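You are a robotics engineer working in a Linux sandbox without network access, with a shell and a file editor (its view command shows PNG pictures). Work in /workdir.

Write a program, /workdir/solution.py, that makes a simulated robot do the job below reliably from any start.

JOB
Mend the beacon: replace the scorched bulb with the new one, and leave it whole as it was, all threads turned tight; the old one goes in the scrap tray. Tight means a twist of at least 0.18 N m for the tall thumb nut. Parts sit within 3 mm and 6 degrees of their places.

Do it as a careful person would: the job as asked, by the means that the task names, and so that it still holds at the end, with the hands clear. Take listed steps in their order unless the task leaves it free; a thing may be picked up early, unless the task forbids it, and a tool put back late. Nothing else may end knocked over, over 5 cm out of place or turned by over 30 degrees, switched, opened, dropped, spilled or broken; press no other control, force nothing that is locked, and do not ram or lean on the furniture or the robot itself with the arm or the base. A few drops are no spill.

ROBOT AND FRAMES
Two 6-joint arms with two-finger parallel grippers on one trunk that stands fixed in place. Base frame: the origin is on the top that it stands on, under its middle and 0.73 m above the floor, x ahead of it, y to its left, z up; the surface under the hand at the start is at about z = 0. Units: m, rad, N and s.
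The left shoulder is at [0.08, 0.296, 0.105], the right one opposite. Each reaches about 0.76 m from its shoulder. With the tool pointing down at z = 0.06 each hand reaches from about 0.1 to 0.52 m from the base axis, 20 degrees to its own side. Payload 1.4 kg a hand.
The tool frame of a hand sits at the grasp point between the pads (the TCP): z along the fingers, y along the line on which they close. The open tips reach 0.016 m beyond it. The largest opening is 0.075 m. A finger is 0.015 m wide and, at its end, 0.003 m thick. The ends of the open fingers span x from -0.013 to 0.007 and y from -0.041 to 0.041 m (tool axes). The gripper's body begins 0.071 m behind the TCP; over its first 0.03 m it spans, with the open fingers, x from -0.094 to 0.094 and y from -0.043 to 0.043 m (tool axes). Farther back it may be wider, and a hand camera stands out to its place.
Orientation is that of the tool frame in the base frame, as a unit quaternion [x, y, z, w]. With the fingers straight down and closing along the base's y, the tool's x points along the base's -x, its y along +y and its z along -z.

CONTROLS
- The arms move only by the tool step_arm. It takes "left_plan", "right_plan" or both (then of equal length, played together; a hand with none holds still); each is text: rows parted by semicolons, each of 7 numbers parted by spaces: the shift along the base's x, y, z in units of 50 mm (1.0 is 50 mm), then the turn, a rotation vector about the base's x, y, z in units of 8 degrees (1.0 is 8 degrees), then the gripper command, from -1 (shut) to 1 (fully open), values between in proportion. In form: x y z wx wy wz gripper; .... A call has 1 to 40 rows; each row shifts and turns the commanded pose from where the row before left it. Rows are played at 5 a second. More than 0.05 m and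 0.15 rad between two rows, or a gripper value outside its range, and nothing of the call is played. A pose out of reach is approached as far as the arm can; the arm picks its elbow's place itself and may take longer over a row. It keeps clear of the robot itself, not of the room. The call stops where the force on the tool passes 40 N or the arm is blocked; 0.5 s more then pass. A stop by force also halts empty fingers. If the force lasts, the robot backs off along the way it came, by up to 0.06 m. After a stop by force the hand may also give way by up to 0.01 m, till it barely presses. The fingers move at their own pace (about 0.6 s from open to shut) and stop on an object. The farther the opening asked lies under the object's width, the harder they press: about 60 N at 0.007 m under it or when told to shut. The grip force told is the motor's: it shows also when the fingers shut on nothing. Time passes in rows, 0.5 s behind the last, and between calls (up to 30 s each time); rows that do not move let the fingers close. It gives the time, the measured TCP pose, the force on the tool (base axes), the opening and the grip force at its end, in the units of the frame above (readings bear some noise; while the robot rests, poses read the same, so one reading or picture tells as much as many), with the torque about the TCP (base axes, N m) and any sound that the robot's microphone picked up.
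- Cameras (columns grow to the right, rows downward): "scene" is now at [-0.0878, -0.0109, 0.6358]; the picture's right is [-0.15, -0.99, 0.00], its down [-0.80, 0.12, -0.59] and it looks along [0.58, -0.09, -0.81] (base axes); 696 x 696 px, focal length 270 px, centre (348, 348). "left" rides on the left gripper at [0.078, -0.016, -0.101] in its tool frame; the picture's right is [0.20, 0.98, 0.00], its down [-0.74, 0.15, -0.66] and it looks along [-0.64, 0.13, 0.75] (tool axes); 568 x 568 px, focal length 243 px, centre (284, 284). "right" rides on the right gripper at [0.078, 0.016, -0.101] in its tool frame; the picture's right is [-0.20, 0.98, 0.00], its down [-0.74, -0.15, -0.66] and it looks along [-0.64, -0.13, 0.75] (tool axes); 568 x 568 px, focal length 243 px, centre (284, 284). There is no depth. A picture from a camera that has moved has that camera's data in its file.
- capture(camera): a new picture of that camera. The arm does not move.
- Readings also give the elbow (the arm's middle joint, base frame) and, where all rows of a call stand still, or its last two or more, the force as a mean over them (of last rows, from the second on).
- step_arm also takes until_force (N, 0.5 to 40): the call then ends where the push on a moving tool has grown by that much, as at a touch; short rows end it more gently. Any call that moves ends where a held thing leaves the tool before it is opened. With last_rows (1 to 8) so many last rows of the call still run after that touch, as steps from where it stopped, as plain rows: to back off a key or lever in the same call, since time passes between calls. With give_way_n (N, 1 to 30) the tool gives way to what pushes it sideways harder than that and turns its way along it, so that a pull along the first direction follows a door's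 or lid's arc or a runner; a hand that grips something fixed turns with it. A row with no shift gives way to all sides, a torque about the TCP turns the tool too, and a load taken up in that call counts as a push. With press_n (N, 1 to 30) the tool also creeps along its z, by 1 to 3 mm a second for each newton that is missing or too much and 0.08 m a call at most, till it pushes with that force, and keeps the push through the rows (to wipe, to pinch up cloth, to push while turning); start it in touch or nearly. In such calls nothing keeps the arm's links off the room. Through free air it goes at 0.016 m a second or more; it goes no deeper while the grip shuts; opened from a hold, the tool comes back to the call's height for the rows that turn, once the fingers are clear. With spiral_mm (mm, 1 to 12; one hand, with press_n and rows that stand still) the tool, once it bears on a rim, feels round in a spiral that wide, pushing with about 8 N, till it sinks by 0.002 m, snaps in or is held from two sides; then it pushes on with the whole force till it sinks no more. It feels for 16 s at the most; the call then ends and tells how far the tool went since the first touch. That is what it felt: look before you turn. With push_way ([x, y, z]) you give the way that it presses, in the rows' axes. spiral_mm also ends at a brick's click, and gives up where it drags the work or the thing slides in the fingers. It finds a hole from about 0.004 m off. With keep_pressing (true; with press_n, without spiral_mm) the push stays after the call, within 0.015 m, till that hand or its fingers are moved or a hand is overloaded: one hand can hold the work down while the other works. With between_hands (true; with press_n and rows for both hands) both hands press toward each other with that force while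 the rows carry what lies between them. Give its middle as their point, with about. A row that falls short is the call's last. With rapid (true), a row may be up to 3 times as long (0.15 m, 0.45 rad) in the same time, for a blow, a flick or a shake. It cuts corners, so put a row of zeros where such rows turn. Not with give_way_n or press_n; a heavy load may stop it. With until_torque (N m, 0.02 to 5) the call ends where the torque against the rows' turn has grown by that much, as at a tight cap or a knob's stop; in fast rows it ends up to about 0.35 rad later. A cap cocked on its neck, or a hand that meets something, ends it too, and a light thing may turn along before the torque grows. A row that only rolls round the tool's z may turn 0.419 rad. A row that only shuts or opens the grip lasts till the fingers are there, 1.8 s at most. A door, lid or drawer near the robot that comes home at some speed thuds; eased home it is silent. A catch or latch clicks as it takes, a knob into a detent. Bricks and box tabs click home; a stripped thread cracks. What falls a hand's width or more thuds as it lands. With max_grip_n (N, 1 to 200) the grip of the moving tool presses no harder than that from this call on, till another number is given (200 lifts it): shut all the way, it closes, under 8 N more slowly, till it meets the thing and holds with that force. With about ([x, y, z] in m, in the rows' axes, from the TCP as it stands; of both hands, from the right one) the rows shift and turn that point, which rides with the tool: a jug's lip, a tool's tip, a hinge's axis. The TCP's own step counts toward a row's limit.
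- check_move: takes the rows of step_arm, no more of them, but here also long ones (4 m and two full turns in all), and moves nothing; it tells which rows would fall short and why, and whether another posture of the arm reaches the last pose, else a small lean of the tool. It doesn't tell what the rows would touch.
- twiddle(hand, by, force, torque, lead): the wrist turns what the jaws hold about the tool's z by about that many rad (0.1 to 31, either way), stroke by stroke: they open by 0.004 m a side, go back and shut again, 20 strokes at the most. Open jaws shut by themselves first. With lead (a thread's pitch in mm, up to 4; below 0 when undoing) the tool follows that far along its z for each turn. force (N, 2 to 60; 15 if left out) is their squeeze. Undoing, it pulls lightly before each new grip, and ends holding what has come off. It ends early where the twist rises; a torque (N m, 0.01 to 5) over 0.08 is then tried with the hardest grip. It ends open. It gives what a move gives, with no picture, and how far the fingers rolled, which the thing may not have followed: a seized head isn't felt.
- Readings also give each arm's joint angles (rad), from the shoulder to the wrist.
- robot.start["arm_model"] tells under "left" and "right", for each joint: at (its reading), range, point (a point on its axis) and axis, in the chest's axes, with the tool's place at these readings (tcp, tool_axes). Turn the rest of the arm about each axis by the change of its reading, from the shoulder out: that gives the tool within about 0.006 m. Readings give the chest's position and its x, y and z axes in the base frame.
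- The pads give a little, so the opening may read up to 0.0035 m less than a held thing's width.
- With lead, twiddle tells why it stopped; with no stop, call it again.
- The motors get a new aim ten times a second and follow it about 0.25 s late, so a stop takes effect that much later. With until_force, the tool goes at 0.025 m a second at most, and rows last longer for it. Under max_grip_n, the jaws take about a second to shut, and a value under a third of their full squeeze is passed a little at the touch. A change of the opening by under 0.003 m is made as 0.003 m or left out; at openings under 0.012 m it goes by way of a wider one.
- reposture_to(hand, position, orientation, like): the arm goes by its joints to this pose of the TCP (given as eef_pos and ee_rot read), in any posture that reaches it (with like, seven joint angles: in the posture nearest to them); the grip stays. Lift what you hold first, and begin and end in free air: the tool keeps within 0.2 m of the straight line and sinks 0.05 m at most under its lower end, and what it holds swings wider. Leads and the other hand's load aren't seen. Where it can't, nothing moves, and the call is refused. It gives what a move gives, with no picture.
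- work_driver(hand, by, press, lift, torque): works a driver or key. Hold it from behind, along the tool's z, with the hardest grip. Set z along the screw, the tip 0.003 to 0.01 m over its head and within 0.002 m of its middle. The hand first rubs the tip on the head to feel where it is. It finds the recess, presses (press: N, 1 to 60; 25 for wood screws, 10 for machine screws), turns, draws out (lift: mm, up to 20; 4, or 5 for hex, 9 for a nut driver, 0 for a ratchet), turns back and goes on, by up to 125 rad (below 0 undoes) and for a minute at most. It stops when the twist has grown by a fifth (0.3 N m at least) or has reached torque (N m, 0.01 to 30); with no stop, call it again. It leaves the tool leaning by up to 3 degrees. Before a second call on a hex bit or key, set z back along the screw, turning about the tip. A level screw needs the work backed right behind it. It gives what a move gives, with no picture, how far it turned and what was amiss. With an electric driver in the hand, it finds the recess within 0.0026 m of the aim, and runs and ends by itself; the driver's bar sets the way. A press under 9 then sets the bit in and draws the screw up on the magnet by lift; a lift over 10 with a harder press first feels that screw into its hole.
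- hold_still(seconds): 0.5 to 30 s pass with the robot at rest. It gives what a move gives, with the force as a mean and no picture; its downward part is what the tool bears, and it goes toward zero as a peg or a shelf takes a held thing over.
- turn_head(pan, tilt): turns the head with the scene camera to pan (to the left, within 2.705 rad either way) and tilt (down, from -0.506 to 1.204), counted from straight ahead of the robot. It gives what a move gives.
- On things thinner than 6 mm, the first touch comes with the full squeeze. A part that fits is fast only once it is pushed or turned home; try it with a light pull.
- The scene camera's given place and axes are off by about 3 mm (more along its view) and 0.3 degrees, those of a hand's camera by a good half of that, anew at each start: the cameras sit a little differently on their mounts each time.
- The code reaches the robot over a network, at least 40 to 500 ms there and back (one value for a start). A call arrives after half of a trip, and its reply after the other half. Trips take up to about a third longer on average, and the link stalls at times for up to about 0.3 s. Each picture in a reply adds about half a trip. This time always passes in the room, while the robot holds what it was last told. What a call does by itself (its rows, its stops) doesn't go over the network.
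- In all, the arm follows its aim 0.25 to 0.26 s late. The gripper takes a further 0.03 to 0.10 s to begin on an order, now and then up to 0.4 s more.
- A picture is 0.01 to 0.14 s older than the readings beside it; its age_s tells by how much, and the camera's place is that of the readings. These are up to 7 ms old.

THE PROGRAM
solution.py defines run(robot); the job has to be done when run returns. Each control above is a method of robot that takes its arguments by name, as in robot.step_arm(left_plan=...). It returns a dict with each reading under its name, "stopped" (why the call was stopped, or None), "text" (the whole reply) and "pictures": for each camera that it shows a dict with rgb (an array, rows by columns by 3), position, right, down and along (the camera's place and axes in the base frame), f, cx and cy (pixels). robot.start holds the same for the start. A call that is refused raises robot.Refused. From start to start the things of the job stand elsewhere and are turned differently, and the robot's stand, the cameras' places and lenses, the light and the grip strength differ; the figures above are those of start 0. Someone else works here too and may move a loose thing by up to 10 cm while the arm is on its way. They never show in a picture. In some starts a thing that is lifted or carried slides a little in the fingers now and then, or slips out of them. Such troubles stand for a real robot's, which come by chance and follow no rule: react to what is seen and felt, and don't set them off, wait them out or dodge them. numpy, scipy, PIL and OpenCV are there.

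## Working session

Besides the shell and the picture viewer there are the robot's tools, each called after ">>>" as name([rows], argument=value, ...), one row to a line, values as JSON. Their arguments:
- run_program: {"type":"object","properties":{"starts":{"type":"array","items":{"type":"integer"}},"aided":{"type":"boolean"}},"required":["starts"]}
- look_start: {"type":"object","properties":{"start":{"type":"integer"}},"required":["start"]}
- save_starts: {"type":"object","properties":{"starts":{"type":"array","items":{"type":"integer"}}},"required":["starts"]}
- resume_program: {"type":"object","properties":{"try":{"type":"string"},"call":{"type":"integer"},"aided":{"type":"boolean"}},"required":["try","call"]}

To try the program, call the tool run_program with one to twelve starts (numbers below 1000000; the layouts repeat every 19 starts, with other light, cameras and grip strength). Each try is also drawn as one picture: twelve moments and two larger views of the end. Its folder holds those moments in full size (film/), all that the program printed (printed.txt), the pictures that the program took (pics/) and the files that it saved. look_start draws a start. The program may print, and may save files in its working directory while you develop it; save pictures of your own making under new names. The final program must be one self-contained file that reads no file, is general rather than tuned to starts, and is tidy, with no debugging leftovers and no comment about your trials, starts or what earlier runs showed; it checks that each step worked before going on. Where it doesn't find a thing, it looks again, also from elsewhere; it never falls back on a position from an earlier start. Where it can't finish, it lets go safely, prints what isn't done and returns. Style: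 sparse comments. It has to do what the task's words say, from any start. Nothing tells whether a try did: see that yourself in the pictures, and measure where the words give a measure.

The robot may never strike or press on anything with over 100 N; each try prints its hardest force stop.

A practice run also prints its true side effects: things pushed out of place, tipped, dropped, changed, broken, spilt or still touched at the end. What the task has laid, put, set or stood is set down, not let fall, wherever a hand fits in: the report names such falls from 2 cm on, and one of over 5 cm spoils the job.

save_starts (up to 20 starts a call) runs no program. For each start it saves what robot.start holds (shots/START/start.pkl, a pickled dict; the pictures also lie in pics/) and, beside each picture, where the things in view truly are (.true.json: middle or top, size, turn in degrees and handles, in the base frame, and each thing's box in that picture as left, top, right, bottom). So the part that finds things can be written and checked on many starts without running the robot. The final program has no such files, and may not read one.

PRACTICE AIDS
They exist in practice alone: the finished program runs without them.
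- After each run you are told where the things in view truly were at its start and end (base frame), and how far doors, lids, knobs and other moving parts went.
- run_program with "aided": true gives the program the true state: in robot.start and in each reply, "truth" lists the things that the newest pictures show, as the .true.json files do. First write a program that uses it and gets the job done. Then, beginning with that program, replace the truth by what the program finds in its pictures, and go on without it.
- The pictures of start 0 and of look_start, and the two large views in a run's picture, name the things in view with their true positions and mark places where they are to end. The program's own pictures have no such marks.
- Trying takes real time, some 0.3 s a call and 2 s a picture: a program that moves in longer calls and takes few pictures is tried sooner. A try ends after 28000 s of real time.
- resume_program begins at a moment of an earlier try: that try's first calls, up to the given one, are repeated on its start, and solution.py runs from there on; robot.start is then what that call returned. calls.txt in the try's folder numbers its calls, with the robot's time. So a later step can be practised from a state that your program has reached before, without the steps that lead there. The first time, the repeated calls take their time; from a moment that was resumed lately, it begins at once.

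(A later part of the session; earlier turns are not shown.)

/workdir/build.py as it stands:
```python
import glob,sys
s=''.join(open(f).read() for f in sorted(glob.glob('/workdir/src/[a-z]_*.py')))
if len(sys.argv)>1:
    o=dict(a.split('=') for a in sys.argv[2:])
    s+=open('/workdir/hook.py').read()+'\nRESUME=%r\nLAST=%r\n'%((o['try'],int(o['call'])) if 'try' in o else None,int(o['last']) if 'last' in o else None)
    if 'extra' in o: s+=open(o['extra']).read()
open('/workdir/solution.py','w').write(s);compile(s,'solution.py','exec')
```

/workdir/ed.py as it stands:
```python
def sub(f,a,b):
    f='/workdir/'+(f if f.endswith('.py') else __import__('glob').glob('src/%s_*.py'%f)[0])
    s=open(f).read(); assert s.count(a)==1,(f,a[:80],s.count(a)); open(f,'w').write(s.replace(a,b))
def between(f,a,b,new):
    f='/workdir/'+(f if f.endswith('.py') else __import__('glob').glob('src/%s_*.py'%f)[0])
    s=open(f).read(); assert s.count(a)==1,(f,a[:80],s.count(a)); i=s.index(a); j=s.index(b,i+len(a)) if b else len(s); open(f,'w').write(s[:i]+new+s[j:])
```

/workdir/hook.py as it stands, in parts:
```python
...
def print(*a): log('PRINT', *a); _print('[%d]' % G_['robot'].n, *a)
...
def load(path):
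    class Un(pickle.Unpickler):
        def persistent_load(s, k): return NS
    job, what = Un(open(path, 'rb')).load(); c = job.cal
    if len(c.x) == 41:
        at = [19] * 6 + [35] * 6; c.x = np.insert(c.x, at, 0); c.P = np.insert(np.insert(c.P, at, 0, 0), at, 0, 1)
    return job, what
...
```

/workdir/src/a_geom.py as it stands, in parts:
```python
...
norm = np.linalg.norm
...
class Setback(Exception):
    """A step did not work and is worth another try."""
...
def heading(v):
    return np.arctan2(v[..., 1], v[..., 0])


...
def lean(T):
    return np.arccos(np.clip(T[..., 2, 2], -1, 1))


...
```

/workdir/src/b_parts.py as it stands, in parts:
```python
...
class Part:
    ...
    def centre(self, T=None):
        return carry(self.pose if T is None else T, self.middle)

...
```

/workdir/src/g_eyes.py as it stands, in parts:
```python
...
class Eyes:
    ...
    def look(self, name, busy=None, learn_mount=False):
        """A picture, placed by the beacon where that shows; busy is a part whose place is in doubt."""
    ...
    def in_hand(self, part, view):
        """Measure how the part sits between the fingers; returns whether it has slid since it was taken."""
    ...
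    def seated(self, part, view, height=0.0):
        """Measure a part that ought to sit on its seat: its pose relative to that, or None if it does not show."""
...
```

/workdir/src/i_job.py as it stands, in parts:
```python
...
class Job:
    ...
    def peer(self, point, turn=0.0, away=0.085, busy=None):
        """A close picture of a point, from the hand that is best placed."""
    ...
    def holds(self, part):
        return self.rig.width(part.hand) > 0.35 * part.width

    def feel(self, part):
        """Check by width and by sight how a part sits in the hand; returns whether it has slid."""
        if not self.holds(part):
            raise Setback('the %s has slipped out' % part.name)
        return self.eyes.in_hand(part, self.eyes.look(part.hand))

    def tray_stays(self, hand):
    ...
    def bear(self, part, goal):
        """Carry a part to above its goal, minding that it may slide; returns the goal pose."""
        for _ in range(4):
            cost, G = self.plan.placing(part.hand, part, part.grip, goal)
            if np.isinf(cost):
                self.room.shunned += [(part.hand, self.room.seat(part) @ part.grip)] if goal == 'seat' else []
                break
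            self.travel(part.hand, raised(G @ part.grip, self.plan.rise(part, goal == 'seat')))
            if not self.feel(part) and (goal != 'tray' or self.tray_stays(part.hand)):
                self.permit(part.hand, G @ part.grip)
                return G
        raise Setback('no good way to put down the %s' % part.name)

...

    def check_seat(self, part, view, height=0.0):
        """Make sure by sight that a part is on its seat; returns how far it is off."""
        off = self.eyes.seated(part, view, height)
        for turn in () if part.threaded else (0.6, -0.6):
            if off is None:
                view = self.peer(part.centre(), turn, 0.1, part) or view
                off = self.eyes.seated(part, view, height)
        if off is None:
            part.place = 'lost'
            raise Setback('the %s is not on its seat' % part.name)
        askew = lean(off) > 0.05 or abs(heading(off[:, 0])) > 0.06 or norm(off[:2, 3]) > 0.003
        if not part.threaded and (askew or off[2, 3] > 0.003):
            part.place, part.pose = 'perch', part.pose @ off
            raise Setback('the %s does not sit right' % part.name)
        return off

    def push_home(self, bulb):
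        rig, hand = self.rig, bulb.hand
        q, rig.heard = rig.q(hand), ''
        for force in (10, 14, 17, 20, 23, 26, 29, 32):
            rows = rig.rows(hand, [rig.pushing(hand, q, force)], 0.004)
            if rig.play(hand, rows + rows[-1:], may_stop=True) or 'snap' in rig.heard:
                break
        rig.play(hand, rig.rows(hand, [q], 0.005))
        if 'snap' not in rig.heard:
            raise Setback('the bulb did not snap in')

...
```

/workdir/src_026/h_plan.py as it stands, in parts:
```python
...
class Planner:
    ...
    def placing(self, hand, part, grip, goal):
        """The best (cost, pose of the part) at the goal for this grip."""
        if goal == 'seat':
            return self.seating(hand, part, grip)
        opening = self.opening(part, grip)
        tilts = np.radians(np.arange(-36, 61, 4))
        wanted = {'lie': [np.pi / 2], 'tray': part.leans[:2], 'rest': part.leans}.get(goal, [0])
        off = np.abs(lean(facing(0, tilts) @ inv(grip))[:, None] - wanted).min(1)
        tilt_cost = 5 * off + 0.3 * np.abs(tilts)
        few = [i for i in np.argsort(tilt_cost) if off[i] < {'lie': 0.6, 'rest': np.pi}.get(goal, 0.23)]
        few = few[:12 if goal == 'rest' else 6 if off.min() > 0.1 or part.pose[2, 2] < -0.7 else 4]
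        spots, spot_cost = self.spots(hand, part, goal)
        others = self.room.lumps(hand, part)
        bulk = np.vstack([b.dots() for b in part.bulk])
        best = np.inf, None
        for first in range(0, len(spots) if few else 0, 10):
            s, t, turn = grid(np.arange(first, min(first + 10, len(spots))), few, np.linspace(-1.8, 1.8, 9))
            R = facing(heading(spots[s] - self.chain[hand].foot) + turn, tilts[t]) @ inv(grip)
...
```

```bash
cd /workdir && cat t_plan2.py; cat hook.py; cat tr.sh; ls runs | tail -20
```

```text
from t_plan import *
for n in map(int,sys.argv[1:]):
    rig,room,pl=world(n);out=[];P=room.parts
    if do(room,pl,P[-1],['stand','lie'],out)=='lie':do(room,pl,P[-1],['stand'],out)
    for p in P[:2]:
        p.pose=raised(p.pose,.006);do(room,pl,p,['stand'],out)
    for p in P[2:5]:do(room,pl,p,['stand'],out)
    if do(room,pl,P[5],['tray','between'],out)=='between':do(room,pl,P[5],['tray'],out)
    for p in [P[6],P[4],P[3],P[2]]:
        if do(room,pl,p,['seat','between'],out)=='between':do(room,pl,p,['seat'],out)
    print(n,*[o for o in out if 'FAIL' in o or 'guard' in o],'yaw %.0f'%np.degrees(heading((inv(room.seat(P[2]))@P[2].pose)[:,0])),sep=' | ',flush=True)


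# ======== development hook
import pickle, sys, os, time, traceback
sys.path.insert(0, '/workdir')
from dbg import drawfit, tile
np.set_printoptions(precision=1, suppress=True, linewidth=190)
U = np.array([1e3, 1e3, 1e3, 57.3, 57.3, 57.3])
class Counting:
    def __init__(s, robot, n=0): s.r, s.n, s.start, s.Refused, s.t = robot, n, robot.start, robot.Refused, 0
    def __getattr__(s, k):
        def f(**a):
            s.n += 1
            r = getattr(s.r, k)(**a); s.t = r.get('t', s.t)
            for l in r['text'].split('\n'):
                if l.startswith(('heard', 'stopped')) or (k == 'check_move' and 'fall short' in l): log('   !', l[:260])
            return r
        return f
G_ = {}
def log(*a):
    r = G_['robot']; line = '[%d %.0f] ' % (r.n, r.t) + ' '.join(str(x) for x in a)
    open('trace.txt', 'a').write(line + '\n')
_print = print
def print(*a): log('PRINT', *a); _print('[%d]' % G_['robot'].n, *a)
def tr(part):
    job = G_['job']; name = {'thumb nut': 'tall thumb nut', 'guard': 'wire guard', 'lens': 'red lens', 'diffuser': 'clear diffuser'}.get(part.name, part.name)
    c = [t for t in job.rig.now.get('truth') or [] if t['name'] == name]
    if not c or part.pose is None: return ''
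    t = min(c, key=lambda t: norm(t['centre'] - part.centre()))
    return 'err %s tilt %.0f/%s' % ((part.centre() - t['centre']) * 1e3, np.degrees(lean(part.pose)), t['tilt'])
def fs(f): return '(%d %.2f %.0f)' % (f.count, f.share, f.merit)
def snap(tag, fits):
    n = G_['robot'].n; os.makedirs('fits', exist_ok=True)
    try: cv2.imwrite('fits/%04d_%s.jpg' % (n, tag.replace(' ', '')), np.ascontiguousarray(drawfit(fits, k=4, pad=25)[..., ::-1]))
    except Exception as e: log('snap failed', e)
def wrapm(cls, name, after=None, before=None):
    old = getattr(cls, name)
    def new(self, *a, **k):
        if before: before(self, *a, **k)
        r = old(self, *a, **k)
        if after: after(self, r, *a, **k)
        return r
    setattr(cls, name, new)
def desc(T): return "(%.3f,%.3f,%.3f h%.0f t%.0f)" % (*T[:3, 3], np.degrees(heading(np.cross(T[:3, 1], UP))), np.degrees(np.arcsin(-T[2, 0])))
def eyed(tag):
    def f(e, r, part, view, *a, **k):
        near, wide, fit = e.last
        log('  ', tag, part.name, fs(near), fs(wide), 'WIDE' if fit is not near else '', 'off', fit.off * U, (log6(r) * U if isinstance(r, np.ndarray) else r), tr(part)); snap(tag + '_' + part.name, fit)
    return f
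for n_ in ('refind', 'in_hand', 'seated'): wrapm(Eyes, n_, eyed(n_))
wrapm(Eyes, 'sightings', lambda e, r, p, v: log('   sightings', v.name, [np.round(p.centre(T), 3).tolist() for T in r[:3]]))
def seen(c, f, v, *a, **k):
    log('   beacon', v.name, f.ok, fs(f), f.off * U)
    if not f.ok and f.count > 20: snap('beacon', f)
wrapm(Calibration, 'see_beacon', seen)
wrapm(Job, 'confirm', lambda j, r, p, T: log('confirm', p.name, r, p.place, tr(p)))
wrapm(Job, 'travel', before=lambda j, h, T=None, *a: log('travel', h, desc(T) if T is not None else 'home'))
wrapm(Rig, 'creep', lambda g, r, h, T, *a, **k: log('   creep', a, gap(T, g.tool(h)) * U, g.now[h + '_contact_force']))
wrapm(Rig, 'settle', lambda g, r, h, T, *a, **k: log('   settle', gap(T, g.tool(h)) * U))
wrapm(Rig, 'jaws', lambda g, r, h, *a: log('   jaws', np.round(a, 4).tolist(), r, g.now[h + '_gripper_force']))
wrapm(Rig, 'anchor', before=lambda g, h: log('   anchor', h, gap(g.chain[h].forward(g.aim[h])[0], g.reading(h)) * U))
wrapm(Job, 'strokes', lambda j, r, n, s, a, b: log('strokes', s[0], np.degrees(s[2:]), round(a, 1), 'twist', j.rig.twist(s[0]), 'w', j.rig.width(s[0]), j.rig.now[s[0] + '_gripper_force']))
wrapm(Rig, 'relax', before=lambda g, h: log('   relax twist', g.twist(h)))
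def thaw(png, d):
    v = View(dict(rgb=cv2.imdecode(png, 1), f=d['f'], cx=0, cy=0, position=np.zeros(3), right=(1, 0, 0), down=(0, 1, 0), along=(0, 0, 1)), d['name'])
    d['blind'] = cv2.imdecode(d['blind'], 0); v.__dict__.update(d); return v
def store(path, job, what):
    rig = job.rig; keep = rig.robot, rig.now, job.eyes.__dict__.copy()
    rig.robot, rig.now = None, {k: v for k, v in rig.now.items() if k != 'pictures'}
    job.eyes.last = job.eyes.latest = None
    class P(pickle.Pickler):
        def reducer_override(s, o):
            if (isinstance(o, type) or o is thaw) and globals().get(o.__name__) is o: return getattr, (NS, o.__name__)
            if isinstance(o, View):
                d = {k: v for k, v in o.__dict__.items() if k not in ('rgb', 'F', '_slopes', 'specks')}; d['blind'] = cv2.imencode('.png', o.blind)[1]
                return thaw, (cv2.imencode('.png', np.ascontiguousarray(o.rgb))[1], d)
            return NotImplemented
        def persistent_id(s, o): return 'ns' if o is NS else None
    with open(path, 'wb') as f: P(f).dump((job, what))
    rig.robot, rig.now = keep[:2]; job.eyes.__dict__.update(keep[2])
def save(job, i): store('state_%d.pkl' % G_['robot'].n, job, i)
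def case(tag):
    def f(e, *a, **k):
        if G_.get('offline'): return
        os.makedirs('cases', exist_ok=True); store('cases/%04d_%s.pkl' % (G_['robot'].n, tag), G_['job'], a)
    return f
for n_ in ('refind', 'in_hand', 'seated', 'sightings', 'refind_tray'): wrapm(Eyes, n_, before=case(n_))
wrapm(Calibration, 'see_beacon', before=case('beacon'))
wrapm(Job, 'confirm', before=case('confirm'))
class NS_:
    def __getattr__(s, k): return globals()[k]
NS = NS_()
def load(path):
    class Un(pickle.Unpickler):
        def persistent_load(s, k): return NS
    job, what = Un(open(path, 'rb')).load(); c = job.cal
    if len(c.x) == 41:
        at = [19] * 6 + [35] * 6; c.x = np.insert(c.x, at, 0); c.P = np.insert(np.insert(c.P, at, 0, 0), at, 0, 1)
    return job, what
def run(robot):
    G_['robot'] = rb = Counting(robot)
    if RESUME:
        job, first = load('/workdir/runs/%s/state_%d.pkl' % RESUME); job.rig.robot = rb; rb.n = RESUME[1]
        fresh = make_parts()
        for p, f in zip(job.room.parts, fresh):
            for k, v in f.__dict__.items():
                if k not in ('place', 'pose', 'untouched', 'left_alone', 'hand', 'grip', 'taken', 'taken_from', 'twist') or k not in p.__dict__: setattr(p, k, v)
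    else: job, first = Job(rb), 0
    G_['job'] = job
    if 'setup' in globals(): setup(job)
    steps = list(job.steps())
    for i, (name, step) in list(enumerate(steps))[first:LAST]:
        if i: save(job, i)
        _print('[%d %.0f] == %d %s' % (rb.n, rb.t, i, name)); log('==', i, name)
        try: step()
        except (Trouble, Setback, robot.Refused) as trouble:
            print('Stopped:', trouble); job.give_up(); return
        except Exception:
            _print(traceback.format_exc()); return
    if LAST: save(job, LAST)
    _print('[%d %.0f] done' % (rb.n, rb.t))
#!/bin/bash
grep -v 'beacon .* True' runs/$1/trace.txt | awk -F'[][ ]' -v a=$2 -v b=$3 '$2>=a && $2<=b' | grep -v "${4:-relax\|anchor}" | cut -c1-175
025_start62
025_start63
025_start64
025_start65
025_start70
025_start71
026_start72
026_start73
026_start74
026_start75
026_start76
026_start77
026_start78
026_start79
026_start80
026_start81
026_start82
026_start83
027_start81
028_start81
```

```bash
cd /workdir && export OMP_NUM_THREADS=1; (timeout 550 python t_plan2.py 0 1 2 3 4 5 6 7 8 9 > p_a.txt 2>&1 &) ; timeout 550 python t_plan2.py 10 11 12 13 14 15 16 17 18 > p_b.txt 2>&1; sleep 15; cat p_a.txt p_b.txt | cut -c1-260
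```

```text
0 | guard>stand l (0.24,0.01 h-70 t14)0.8(0.30,0.20 h-48 t16)0.7 2s | guard>seat l (0.30,0.20 h-48 t14)0.0(0.24,0.01 h-70 t14)1.4 3s | yaw 0
1 | guard>stand l (0.29,0.01 h-40 t14)0.8(0.16,0.12 h-87 t16)0.9 1s | guard>seat l (0.16,0.12 h-87 t14)0.0(0.29,0.01 h-40 t14)1.4 2s | yaw 0
2 | guard>stand l (0.24,0.01 h-110 t14)0.8(0.34,0.26 h-8 t16)0.7 1s | guard>seat l (0.34,0.26 h-8 t14)0.0(0.24,0.01 h-110 t14)1.4 2s | yaw 0
3 | guard>stand l (0.16,0.11 h-25 t14)0.8(0.22,-0.06 h-118 t16)1.2 1s | guard>seat l (0.22,-0.06 h-118 t14)0.0(0.16,0.11 h-25 t14)1.4 2s | yaw 0
4 | guard>stand l (0.16,0.11 h-25 t14)0.8(0.22,-0.06 h-118 t16)1.2 1s | guard>seat l (0.22,-0.06 h-118 t14)0.0(0.16,0.11 h-25 t14)1.4 2s | yaw 0
5 | guard>stand l (0.34,0.01 h-90 t14)0.8(0.34,0.22 h-16 t16)0.5 2s | guard>seat l (0.34,0.22 h4 t14)0.0(0.34,0.01 h-70 t14)1.4 3s | yaw 0
6 | guard>stand l (0.29,0.01 h-40 t14)0.8(0.16,0.12 h-87 t16)0.9 1s | guard>seat l (0.16,0.12 h-87 t14)0.0(0.29,0.01 h-40 t14)1.4 2s | yaw 0
7 | guard>stand l (0.24,-0.04 h-40 t14)0.8(0.12,0.10 h-125 t16)0.9 2s | guard>seat l (0.12,0.10 h-125 t14)0.0(0.24,-0.04 h-40 t14)1.4 3s | yaw 0
10 | guard>stand l (0.24,0.01 h-90 t14)0.8(0.34,0.26 h-8 t16)0.7 1s | guard>seat l (0.34,0.26 h-8 t14)0.0(0.24,0.01 h-90 t14)1.4 2s | yaw 0
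11 | guard>stand l (0.34,0.01 h-90 t14)0.8(0.38,0.26 h-7 t16)0.7 1s | guard>seat l (0.38,0.26 h13 t14)0.0(0.34,0.01 h-70 t14)1.4 2s | yaw 0
12 | guard>stand l (0.24,0.01 h-110 t14)0.8(0.34,0.26 h-8 t16)0.7 2s | guard>seat l (0.34,0.26 h-8 t14)0.0(0.24,0.01 h-110 t14)1.4 3s | yaw 0
13 | guard>stand l (0.24,0.01 h-120 t14)0.8(0.34,0.26 h-8 t16)0.7 2s | guard>seat l (0.34,0.26 h2 t14)0.0(0.24,0.01 h-110 t14)1.4 3s | yaw 0
14 | guard>stand l (0.24,0.01 h-100 t14)0.8(0.34,0.26 h-8 t16)0.7 2s | guard>seat l (0.34,0.26 h-8 t14)0.0(0.24,0.01 h-100 t14)1.4 3s | yaw 0
15 | guard>stand r (0.29,-0.09 h-30 t14)0.8(0.26,-0.30 h-0 t12)0.9 2s | guard>seat r (0.26,-0.30 h20 t14)0.0(0.29,-0.09 h-10 t14)1.4 3s | yaw 0
16 | guard>stand l (0.24,0.01 h-130 t14)0.8(0.32,0.26 h-9 t16)0.8 1s | guard>seat l (0.32,0.26 h11 t14)0.0(0.24,0.01 h-110 t14)1.4 3s | yaw 0
17 | guard>stand r (0.34,-0.04 h-10 t14)0.8(0.30,-0.24 h14 t16)0.6 1s | guard>seat r (0.30,-0.24 h24 t14)0.0(0.34,-0.04 h-0 t14)1.4 2s | yaw 0
18 | guard>stand l (0.24,0.01 h-100 t14)0.8(0.12,-0.12 h-56 t16)1.6 1s | guard>seat l (0.12,-0.12 h-56 t14)0.0(0.24,0.01 h-100 t14)1.4 2s | yaw 0
```

```bash
cd /workdir && cat p_a.txt | tail -2 | cut -c1-200; cat ed.py; grep -n 'PRINT\|== ' runs/026_start75/trace.txt | head -40 | cut -c1-170
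```

```text
8 | guard>stand l (0.24,0.01 h-90 t14)0.8(0.34,0.26 h18 t16)0.8 2s | guard>seat l (0.34,0.26 h18 t14)0.0(0.24,0.01 h-90 t14)1.4 3s | yaw 0
9 | guard>stand l (0.24,0.01 h-100 t14)0.8(0.12,-0.12 h-56 t16)1.5 1s | guard>seat l (0.12,-0.12 h-56 t14)0.0(0.24,0.01 h-100 t14)1.4 3s | yaw 0
def sub(f,a,b):
    f='/workdir/'+(f if f.endswith('.py') else __import__('glob').glob('src/%s_*.py'%f)[0])
    s=open(f).read(); assert s.count(a)==1,(f,a[:80],s.count(a)); open(f,'w').write(s.replace(a,b))
def between(f,a,b,new):
    f='/workdir/'+(f if f.endswith('.py') else __import__('glob').glob('src/%s_*.py'%f)[0])
    s=open(f).read(); assert s.count(a)==1,(f,a[:80],s.count(a)); i=s.index(a); j=s.index(b,i+len(a)) if b else len(s); open(f,'w').write(s[:i]+new+s[j:])
1:[0 0] == 0 find the things
5:[5 6] == 1 stand the new bulb up
42:[40 97] PRINT bring the new bulb to the table: the left arm would come too near the robot
59:[58 139] PRINT bring the new bulb to the table: the right hand fell short
71:[70 164] PRINT bring the new bulb to the table: no clear way for the right hand
81:[81 188] == 2 take off the thumb nut
97:[111 329] == 3 take off the thumb nut
115:[146 481] == 4 take off the guard
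131:[163 521] == 5 take off the lens
147:[180 555] == 6 take off the diffuser
164:[198 593] == 7 put the scorched bulb in the tray
181:[215 625] == 8 fit the new bulb
205:[241 686] == 9 fit the diffuser
210:[244 693] PRINT bring the diffuser to the seat: the diffuser is no longer there
251:[275 766] PRINT bring the diffuser to the seat: the diffuser has moved
255:[279 776] PRINT bring the diffuser to the seat: no hand can take the diffuser
314:[324 878] PRINT bring the diffuser to the seat: the diffuser is no longer there
332:[341 919] PRINT bring the diffuser to the seat: the grip on the diffuser reads 0.0064 m
390:[387 1034] PRINT bring the diffuser to the seat: the right hand fell short
405:[400 1060] PRINT bring the diffuser to the seat: the diffuser has moved
414:[408 1078] PRINT bring the diffuser to the seat: the diffuser has moved
418:[412 1088] PRINT bring the diffuser to the seat: no hand can take the diffuser
461:[447 1173] PRINT bring the diffuser to the seat: the grip on the diffuser reads 0.0066 m
517:[491 1282] PRINT bring the diffuser to the seat: the right hand fell short
532:[504 1306] PRINT bring the diffuser to the seat: the diffuser has moved
541:[512 1323] PRINT bring the diffuser to the seat: the diffuser has moved
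550:[520 1345] PRINT bring the diffuser to the seat: the diffuser is no longer there
582:[545 1408] PRINT bring the diffuser to the seat: the diffuser has moved
590:[552 1424] PRINT bring the diffuser to the seat: the diffuser has moved
594:[556 1431] PRINT Stopped: could not bring the diffuser to the seat
```

```bash
cd /workdir && ./tr.sh 026_start75 25 81 'relax\|jaws'; python - <<'E'
import json
for t in json.load(open('shots/18/pics/000_scene.true.json')) if False else []: print(t)
E
ls runs/026_start75 | head -30; ls shots | head -30
```

```text
[25 60]    creep () [-0.4  1.  -0.3  0.2  0.  -0.1] [-0.3, 1.6, 0.3]
[27 64] travel left (0.112,-0.063,0.067 h23 t-0)
[29 70]    beacon left False (29 0.66 16) [ 0.3  0.3  0.1  0.  -0.1  0.1]
[29 70]    in_hand new bulb (75 0.60 42) (77 0.63 43)  off [ 0.   0.3  0.2  0.  -0.1 -0.9] False err [ 0.8 -2.1  0.3] tilt 90/94
[32 78]    creep (2.5,) [ 0.7  1.5  0.9  0.3 -0.2 -0.1] [-0.9, 1.3, 2.6]
[36 82]    beacon left False (42 0.86 26) [ 0.2  0.7  0.9  0.1 -0.1  0.1]
[36 82]    refind new bulb (51 0.45 19) (74 0.62 39) WIDE off [-1.2 -0.2  0.5 -1.9  3.  -4.8] True err [ 1.3 -1.7  0.2] tilt 86/90
[36 82] travel left (0.108,-0.061,0.067 h-157 t-18)
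[39 97]    refind new bulb (79 0.68 44) (83 0.70 49)  off [ 1.4 -0.4  0.8 -0.2 -1.3  5. ] True err [ 0.9 -2.9  0.6] tilt 87/90
[40 97]    ! left hand would fall short: row 1 (row 1: the arm would meet the robot's body; short by 0.01 m and 0.0 rad; no clear posture reaches the last pose from here; it d
[40 97] PRINT bring the new bulb to the table: the left arm would come too near the robot
[43 109]    anchor left [ 0.   0.1 -3.7  0.5 -0.  -0. ]
[45 111] travel right (0.201,-0.062,0.189 h59 t29)
[45 111] travel left home
[48 120] travel right (0.204,0.003,0.164 h8 t17)
[50 124] travel right (0.255,-0.025,0.155 h111 t17)
[52 128] travel right (0.206,-0.053,0.124 h59 t40)
[54 131] travel right (0.105,-0.063,0.066 h-158 t-33)
[55 136]    anchor right [ 20.6  -8.3  -2.2  14.   14.3 -23.2]
[57 138]    anchor right [ 21.6  -8.5  -1.6  14.2  14.  -23.2]
[58 139] PRINT bring the new bulb to the table: the right hand fell short
[61 144]    anchor right [ 0.8 -0.5 -2.6 -0.3  0.  -0.1]
[62 144] travel right (0.106,-0.065,0.071 h-159 t-32)
[65 148]    refind new bulb (69 0.67 42) (75 0.73 48)  off [-2.1 -0.5 -0.2 -0.1  0.6 -9.8] True err [ 0.4 -1.   0.1] tilt 87/90
[67 156]    creep () [ 0.3 -0.4 -0.4 -0.2 -0.1 -0.1] [0.0, 0.0, 1.3]
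[68 160]    creep () [-0.6 -0.5 -0.6 -0.3 -0.  -0. ] [1.9, -0.9, 0.8]
[70 164] travel right (0.123,0.007,0.083 h105 t52)
[70 164] PRINT bring the new bulb to the table: no clear way for the right hand
[71 168]    anchor right [ 0.  -1.1 -3.1 -0.4 -0.1  0.1]
[72 168] travel right (0.118,0.047,0.083 h81 t52)
[74 174]    in_hand new bulb (65 0.68 36) (70 0.71 44)  off [-0.4  0.1  0.1  0.1  0.3  0.1] False err [-0.   0.1  1.3] tilt 2/4
[77 183]    creep (2.5,) [ 0.  -1.6  0.4 -0.5 -0.  -0.3] [0.5, -2.0, 6.6]
[81 188]    refind new bulb (60 0.66 28) (64 0.68 32)  off [-0.8  0.4 -0.1 -0.1  0.  -4.4] True err [0.9 1.6 0.2] tilt 0/0
[81 188] == 2 take off the thumb nut
[81 188] travel right (0.241,-0.054,0.097 h-67 t-0)
calls.txt
cases
film
film.png
fits
pics
printed.txt
solution.py
state_111.pkl
state_146.pkl
state_163.pkl
state_180.pkl
state_198.pkl
state_215.pkl
state_241.pkl
state_5.pkl
state_81.pkl
trace.txt
0
1
10
11
12
13
14
15
16
17
18
2
3
4
5
6
7
8
9
```

```bash
cd /workdir && python - <<'E'
from ed import *
sub('i','''    def feel(self, part):
        """Check by width and by sight how a part sits in the hand; returns whether it has slid."""
        if not self.holds(part):
            raise Setback('the %s has slipped out' % part.name)
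        return self.eyes.in_hand(part, self.eyes.look(part.hand))
''','''    def feel(self, part, by_sight=True):
        """Check by width and by sight how a part sits in the hand; returns whether it has slid."""
        if not self.holds(part):
            raise Setback('the %s has slipped out' % part.name)
        view = self.eyes.look(part.hand)
        return by_sight and self.eyes.in_hand(part, view)
''')
sub('i','''                self.feel(part)
                if norm(gap''','''                # This low, the beacon's edges show through the diffuser and mislead the eye.
                self.feel(part, by_sight=part is not self.diffuser)
                if norm(gap''')
between('i','''    def check_seat(self''','''    def push_home''','''    def check_seat(self, part, view, height=0.0):
        """Make sure by sight that a part is on its seat, in doubt from more sides; returns how far it is off."""
        def amiss(off):
            return not part.threaded and (lean(off) > 0.05 or abs(heading(off[:, 0])) > 0.06
                                          or max(norm(off[:2, 3]), off[2, 3]) > 0.003)

        good, bad = [], []
        for turn in (None,) if part.threaded else (None, 0.6, -0.6, 1.2):
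            view = view if turn is None else self.peer(part.centre(), turn, 0.1, part)
            off = None if view is None else self.eyes.seated(part, view, height)
            if off is not None:
                (bad if amiss(off) else good).append(off)
            if len(good) > len(bad) or len(bad) > 1:
                break
        if len(good) > len(bad):
            return good[-1]
        part.place, part.pose = ('perch', part.pose @ bad[-1]) if bad else ('lost', part.pose)
        raise Setback('the %s does not sit right' % part.name)

''')
sub('h',"""{'lie': 0.6, 'rest': np.pi}.get(goal, 0.23)]""","""{'lie': 0.6, 'rest': np.pi}.get(goal, steady)]""")
sub('h',"""        tilt_cost = 5 * off""","""        steady = 0.14 if goal != 'tray' and part.radius < 0.015 else 0.23
        tilt_cost = 5 * off""")
E
python build.py dev && echo ok
```

```text
ok
```

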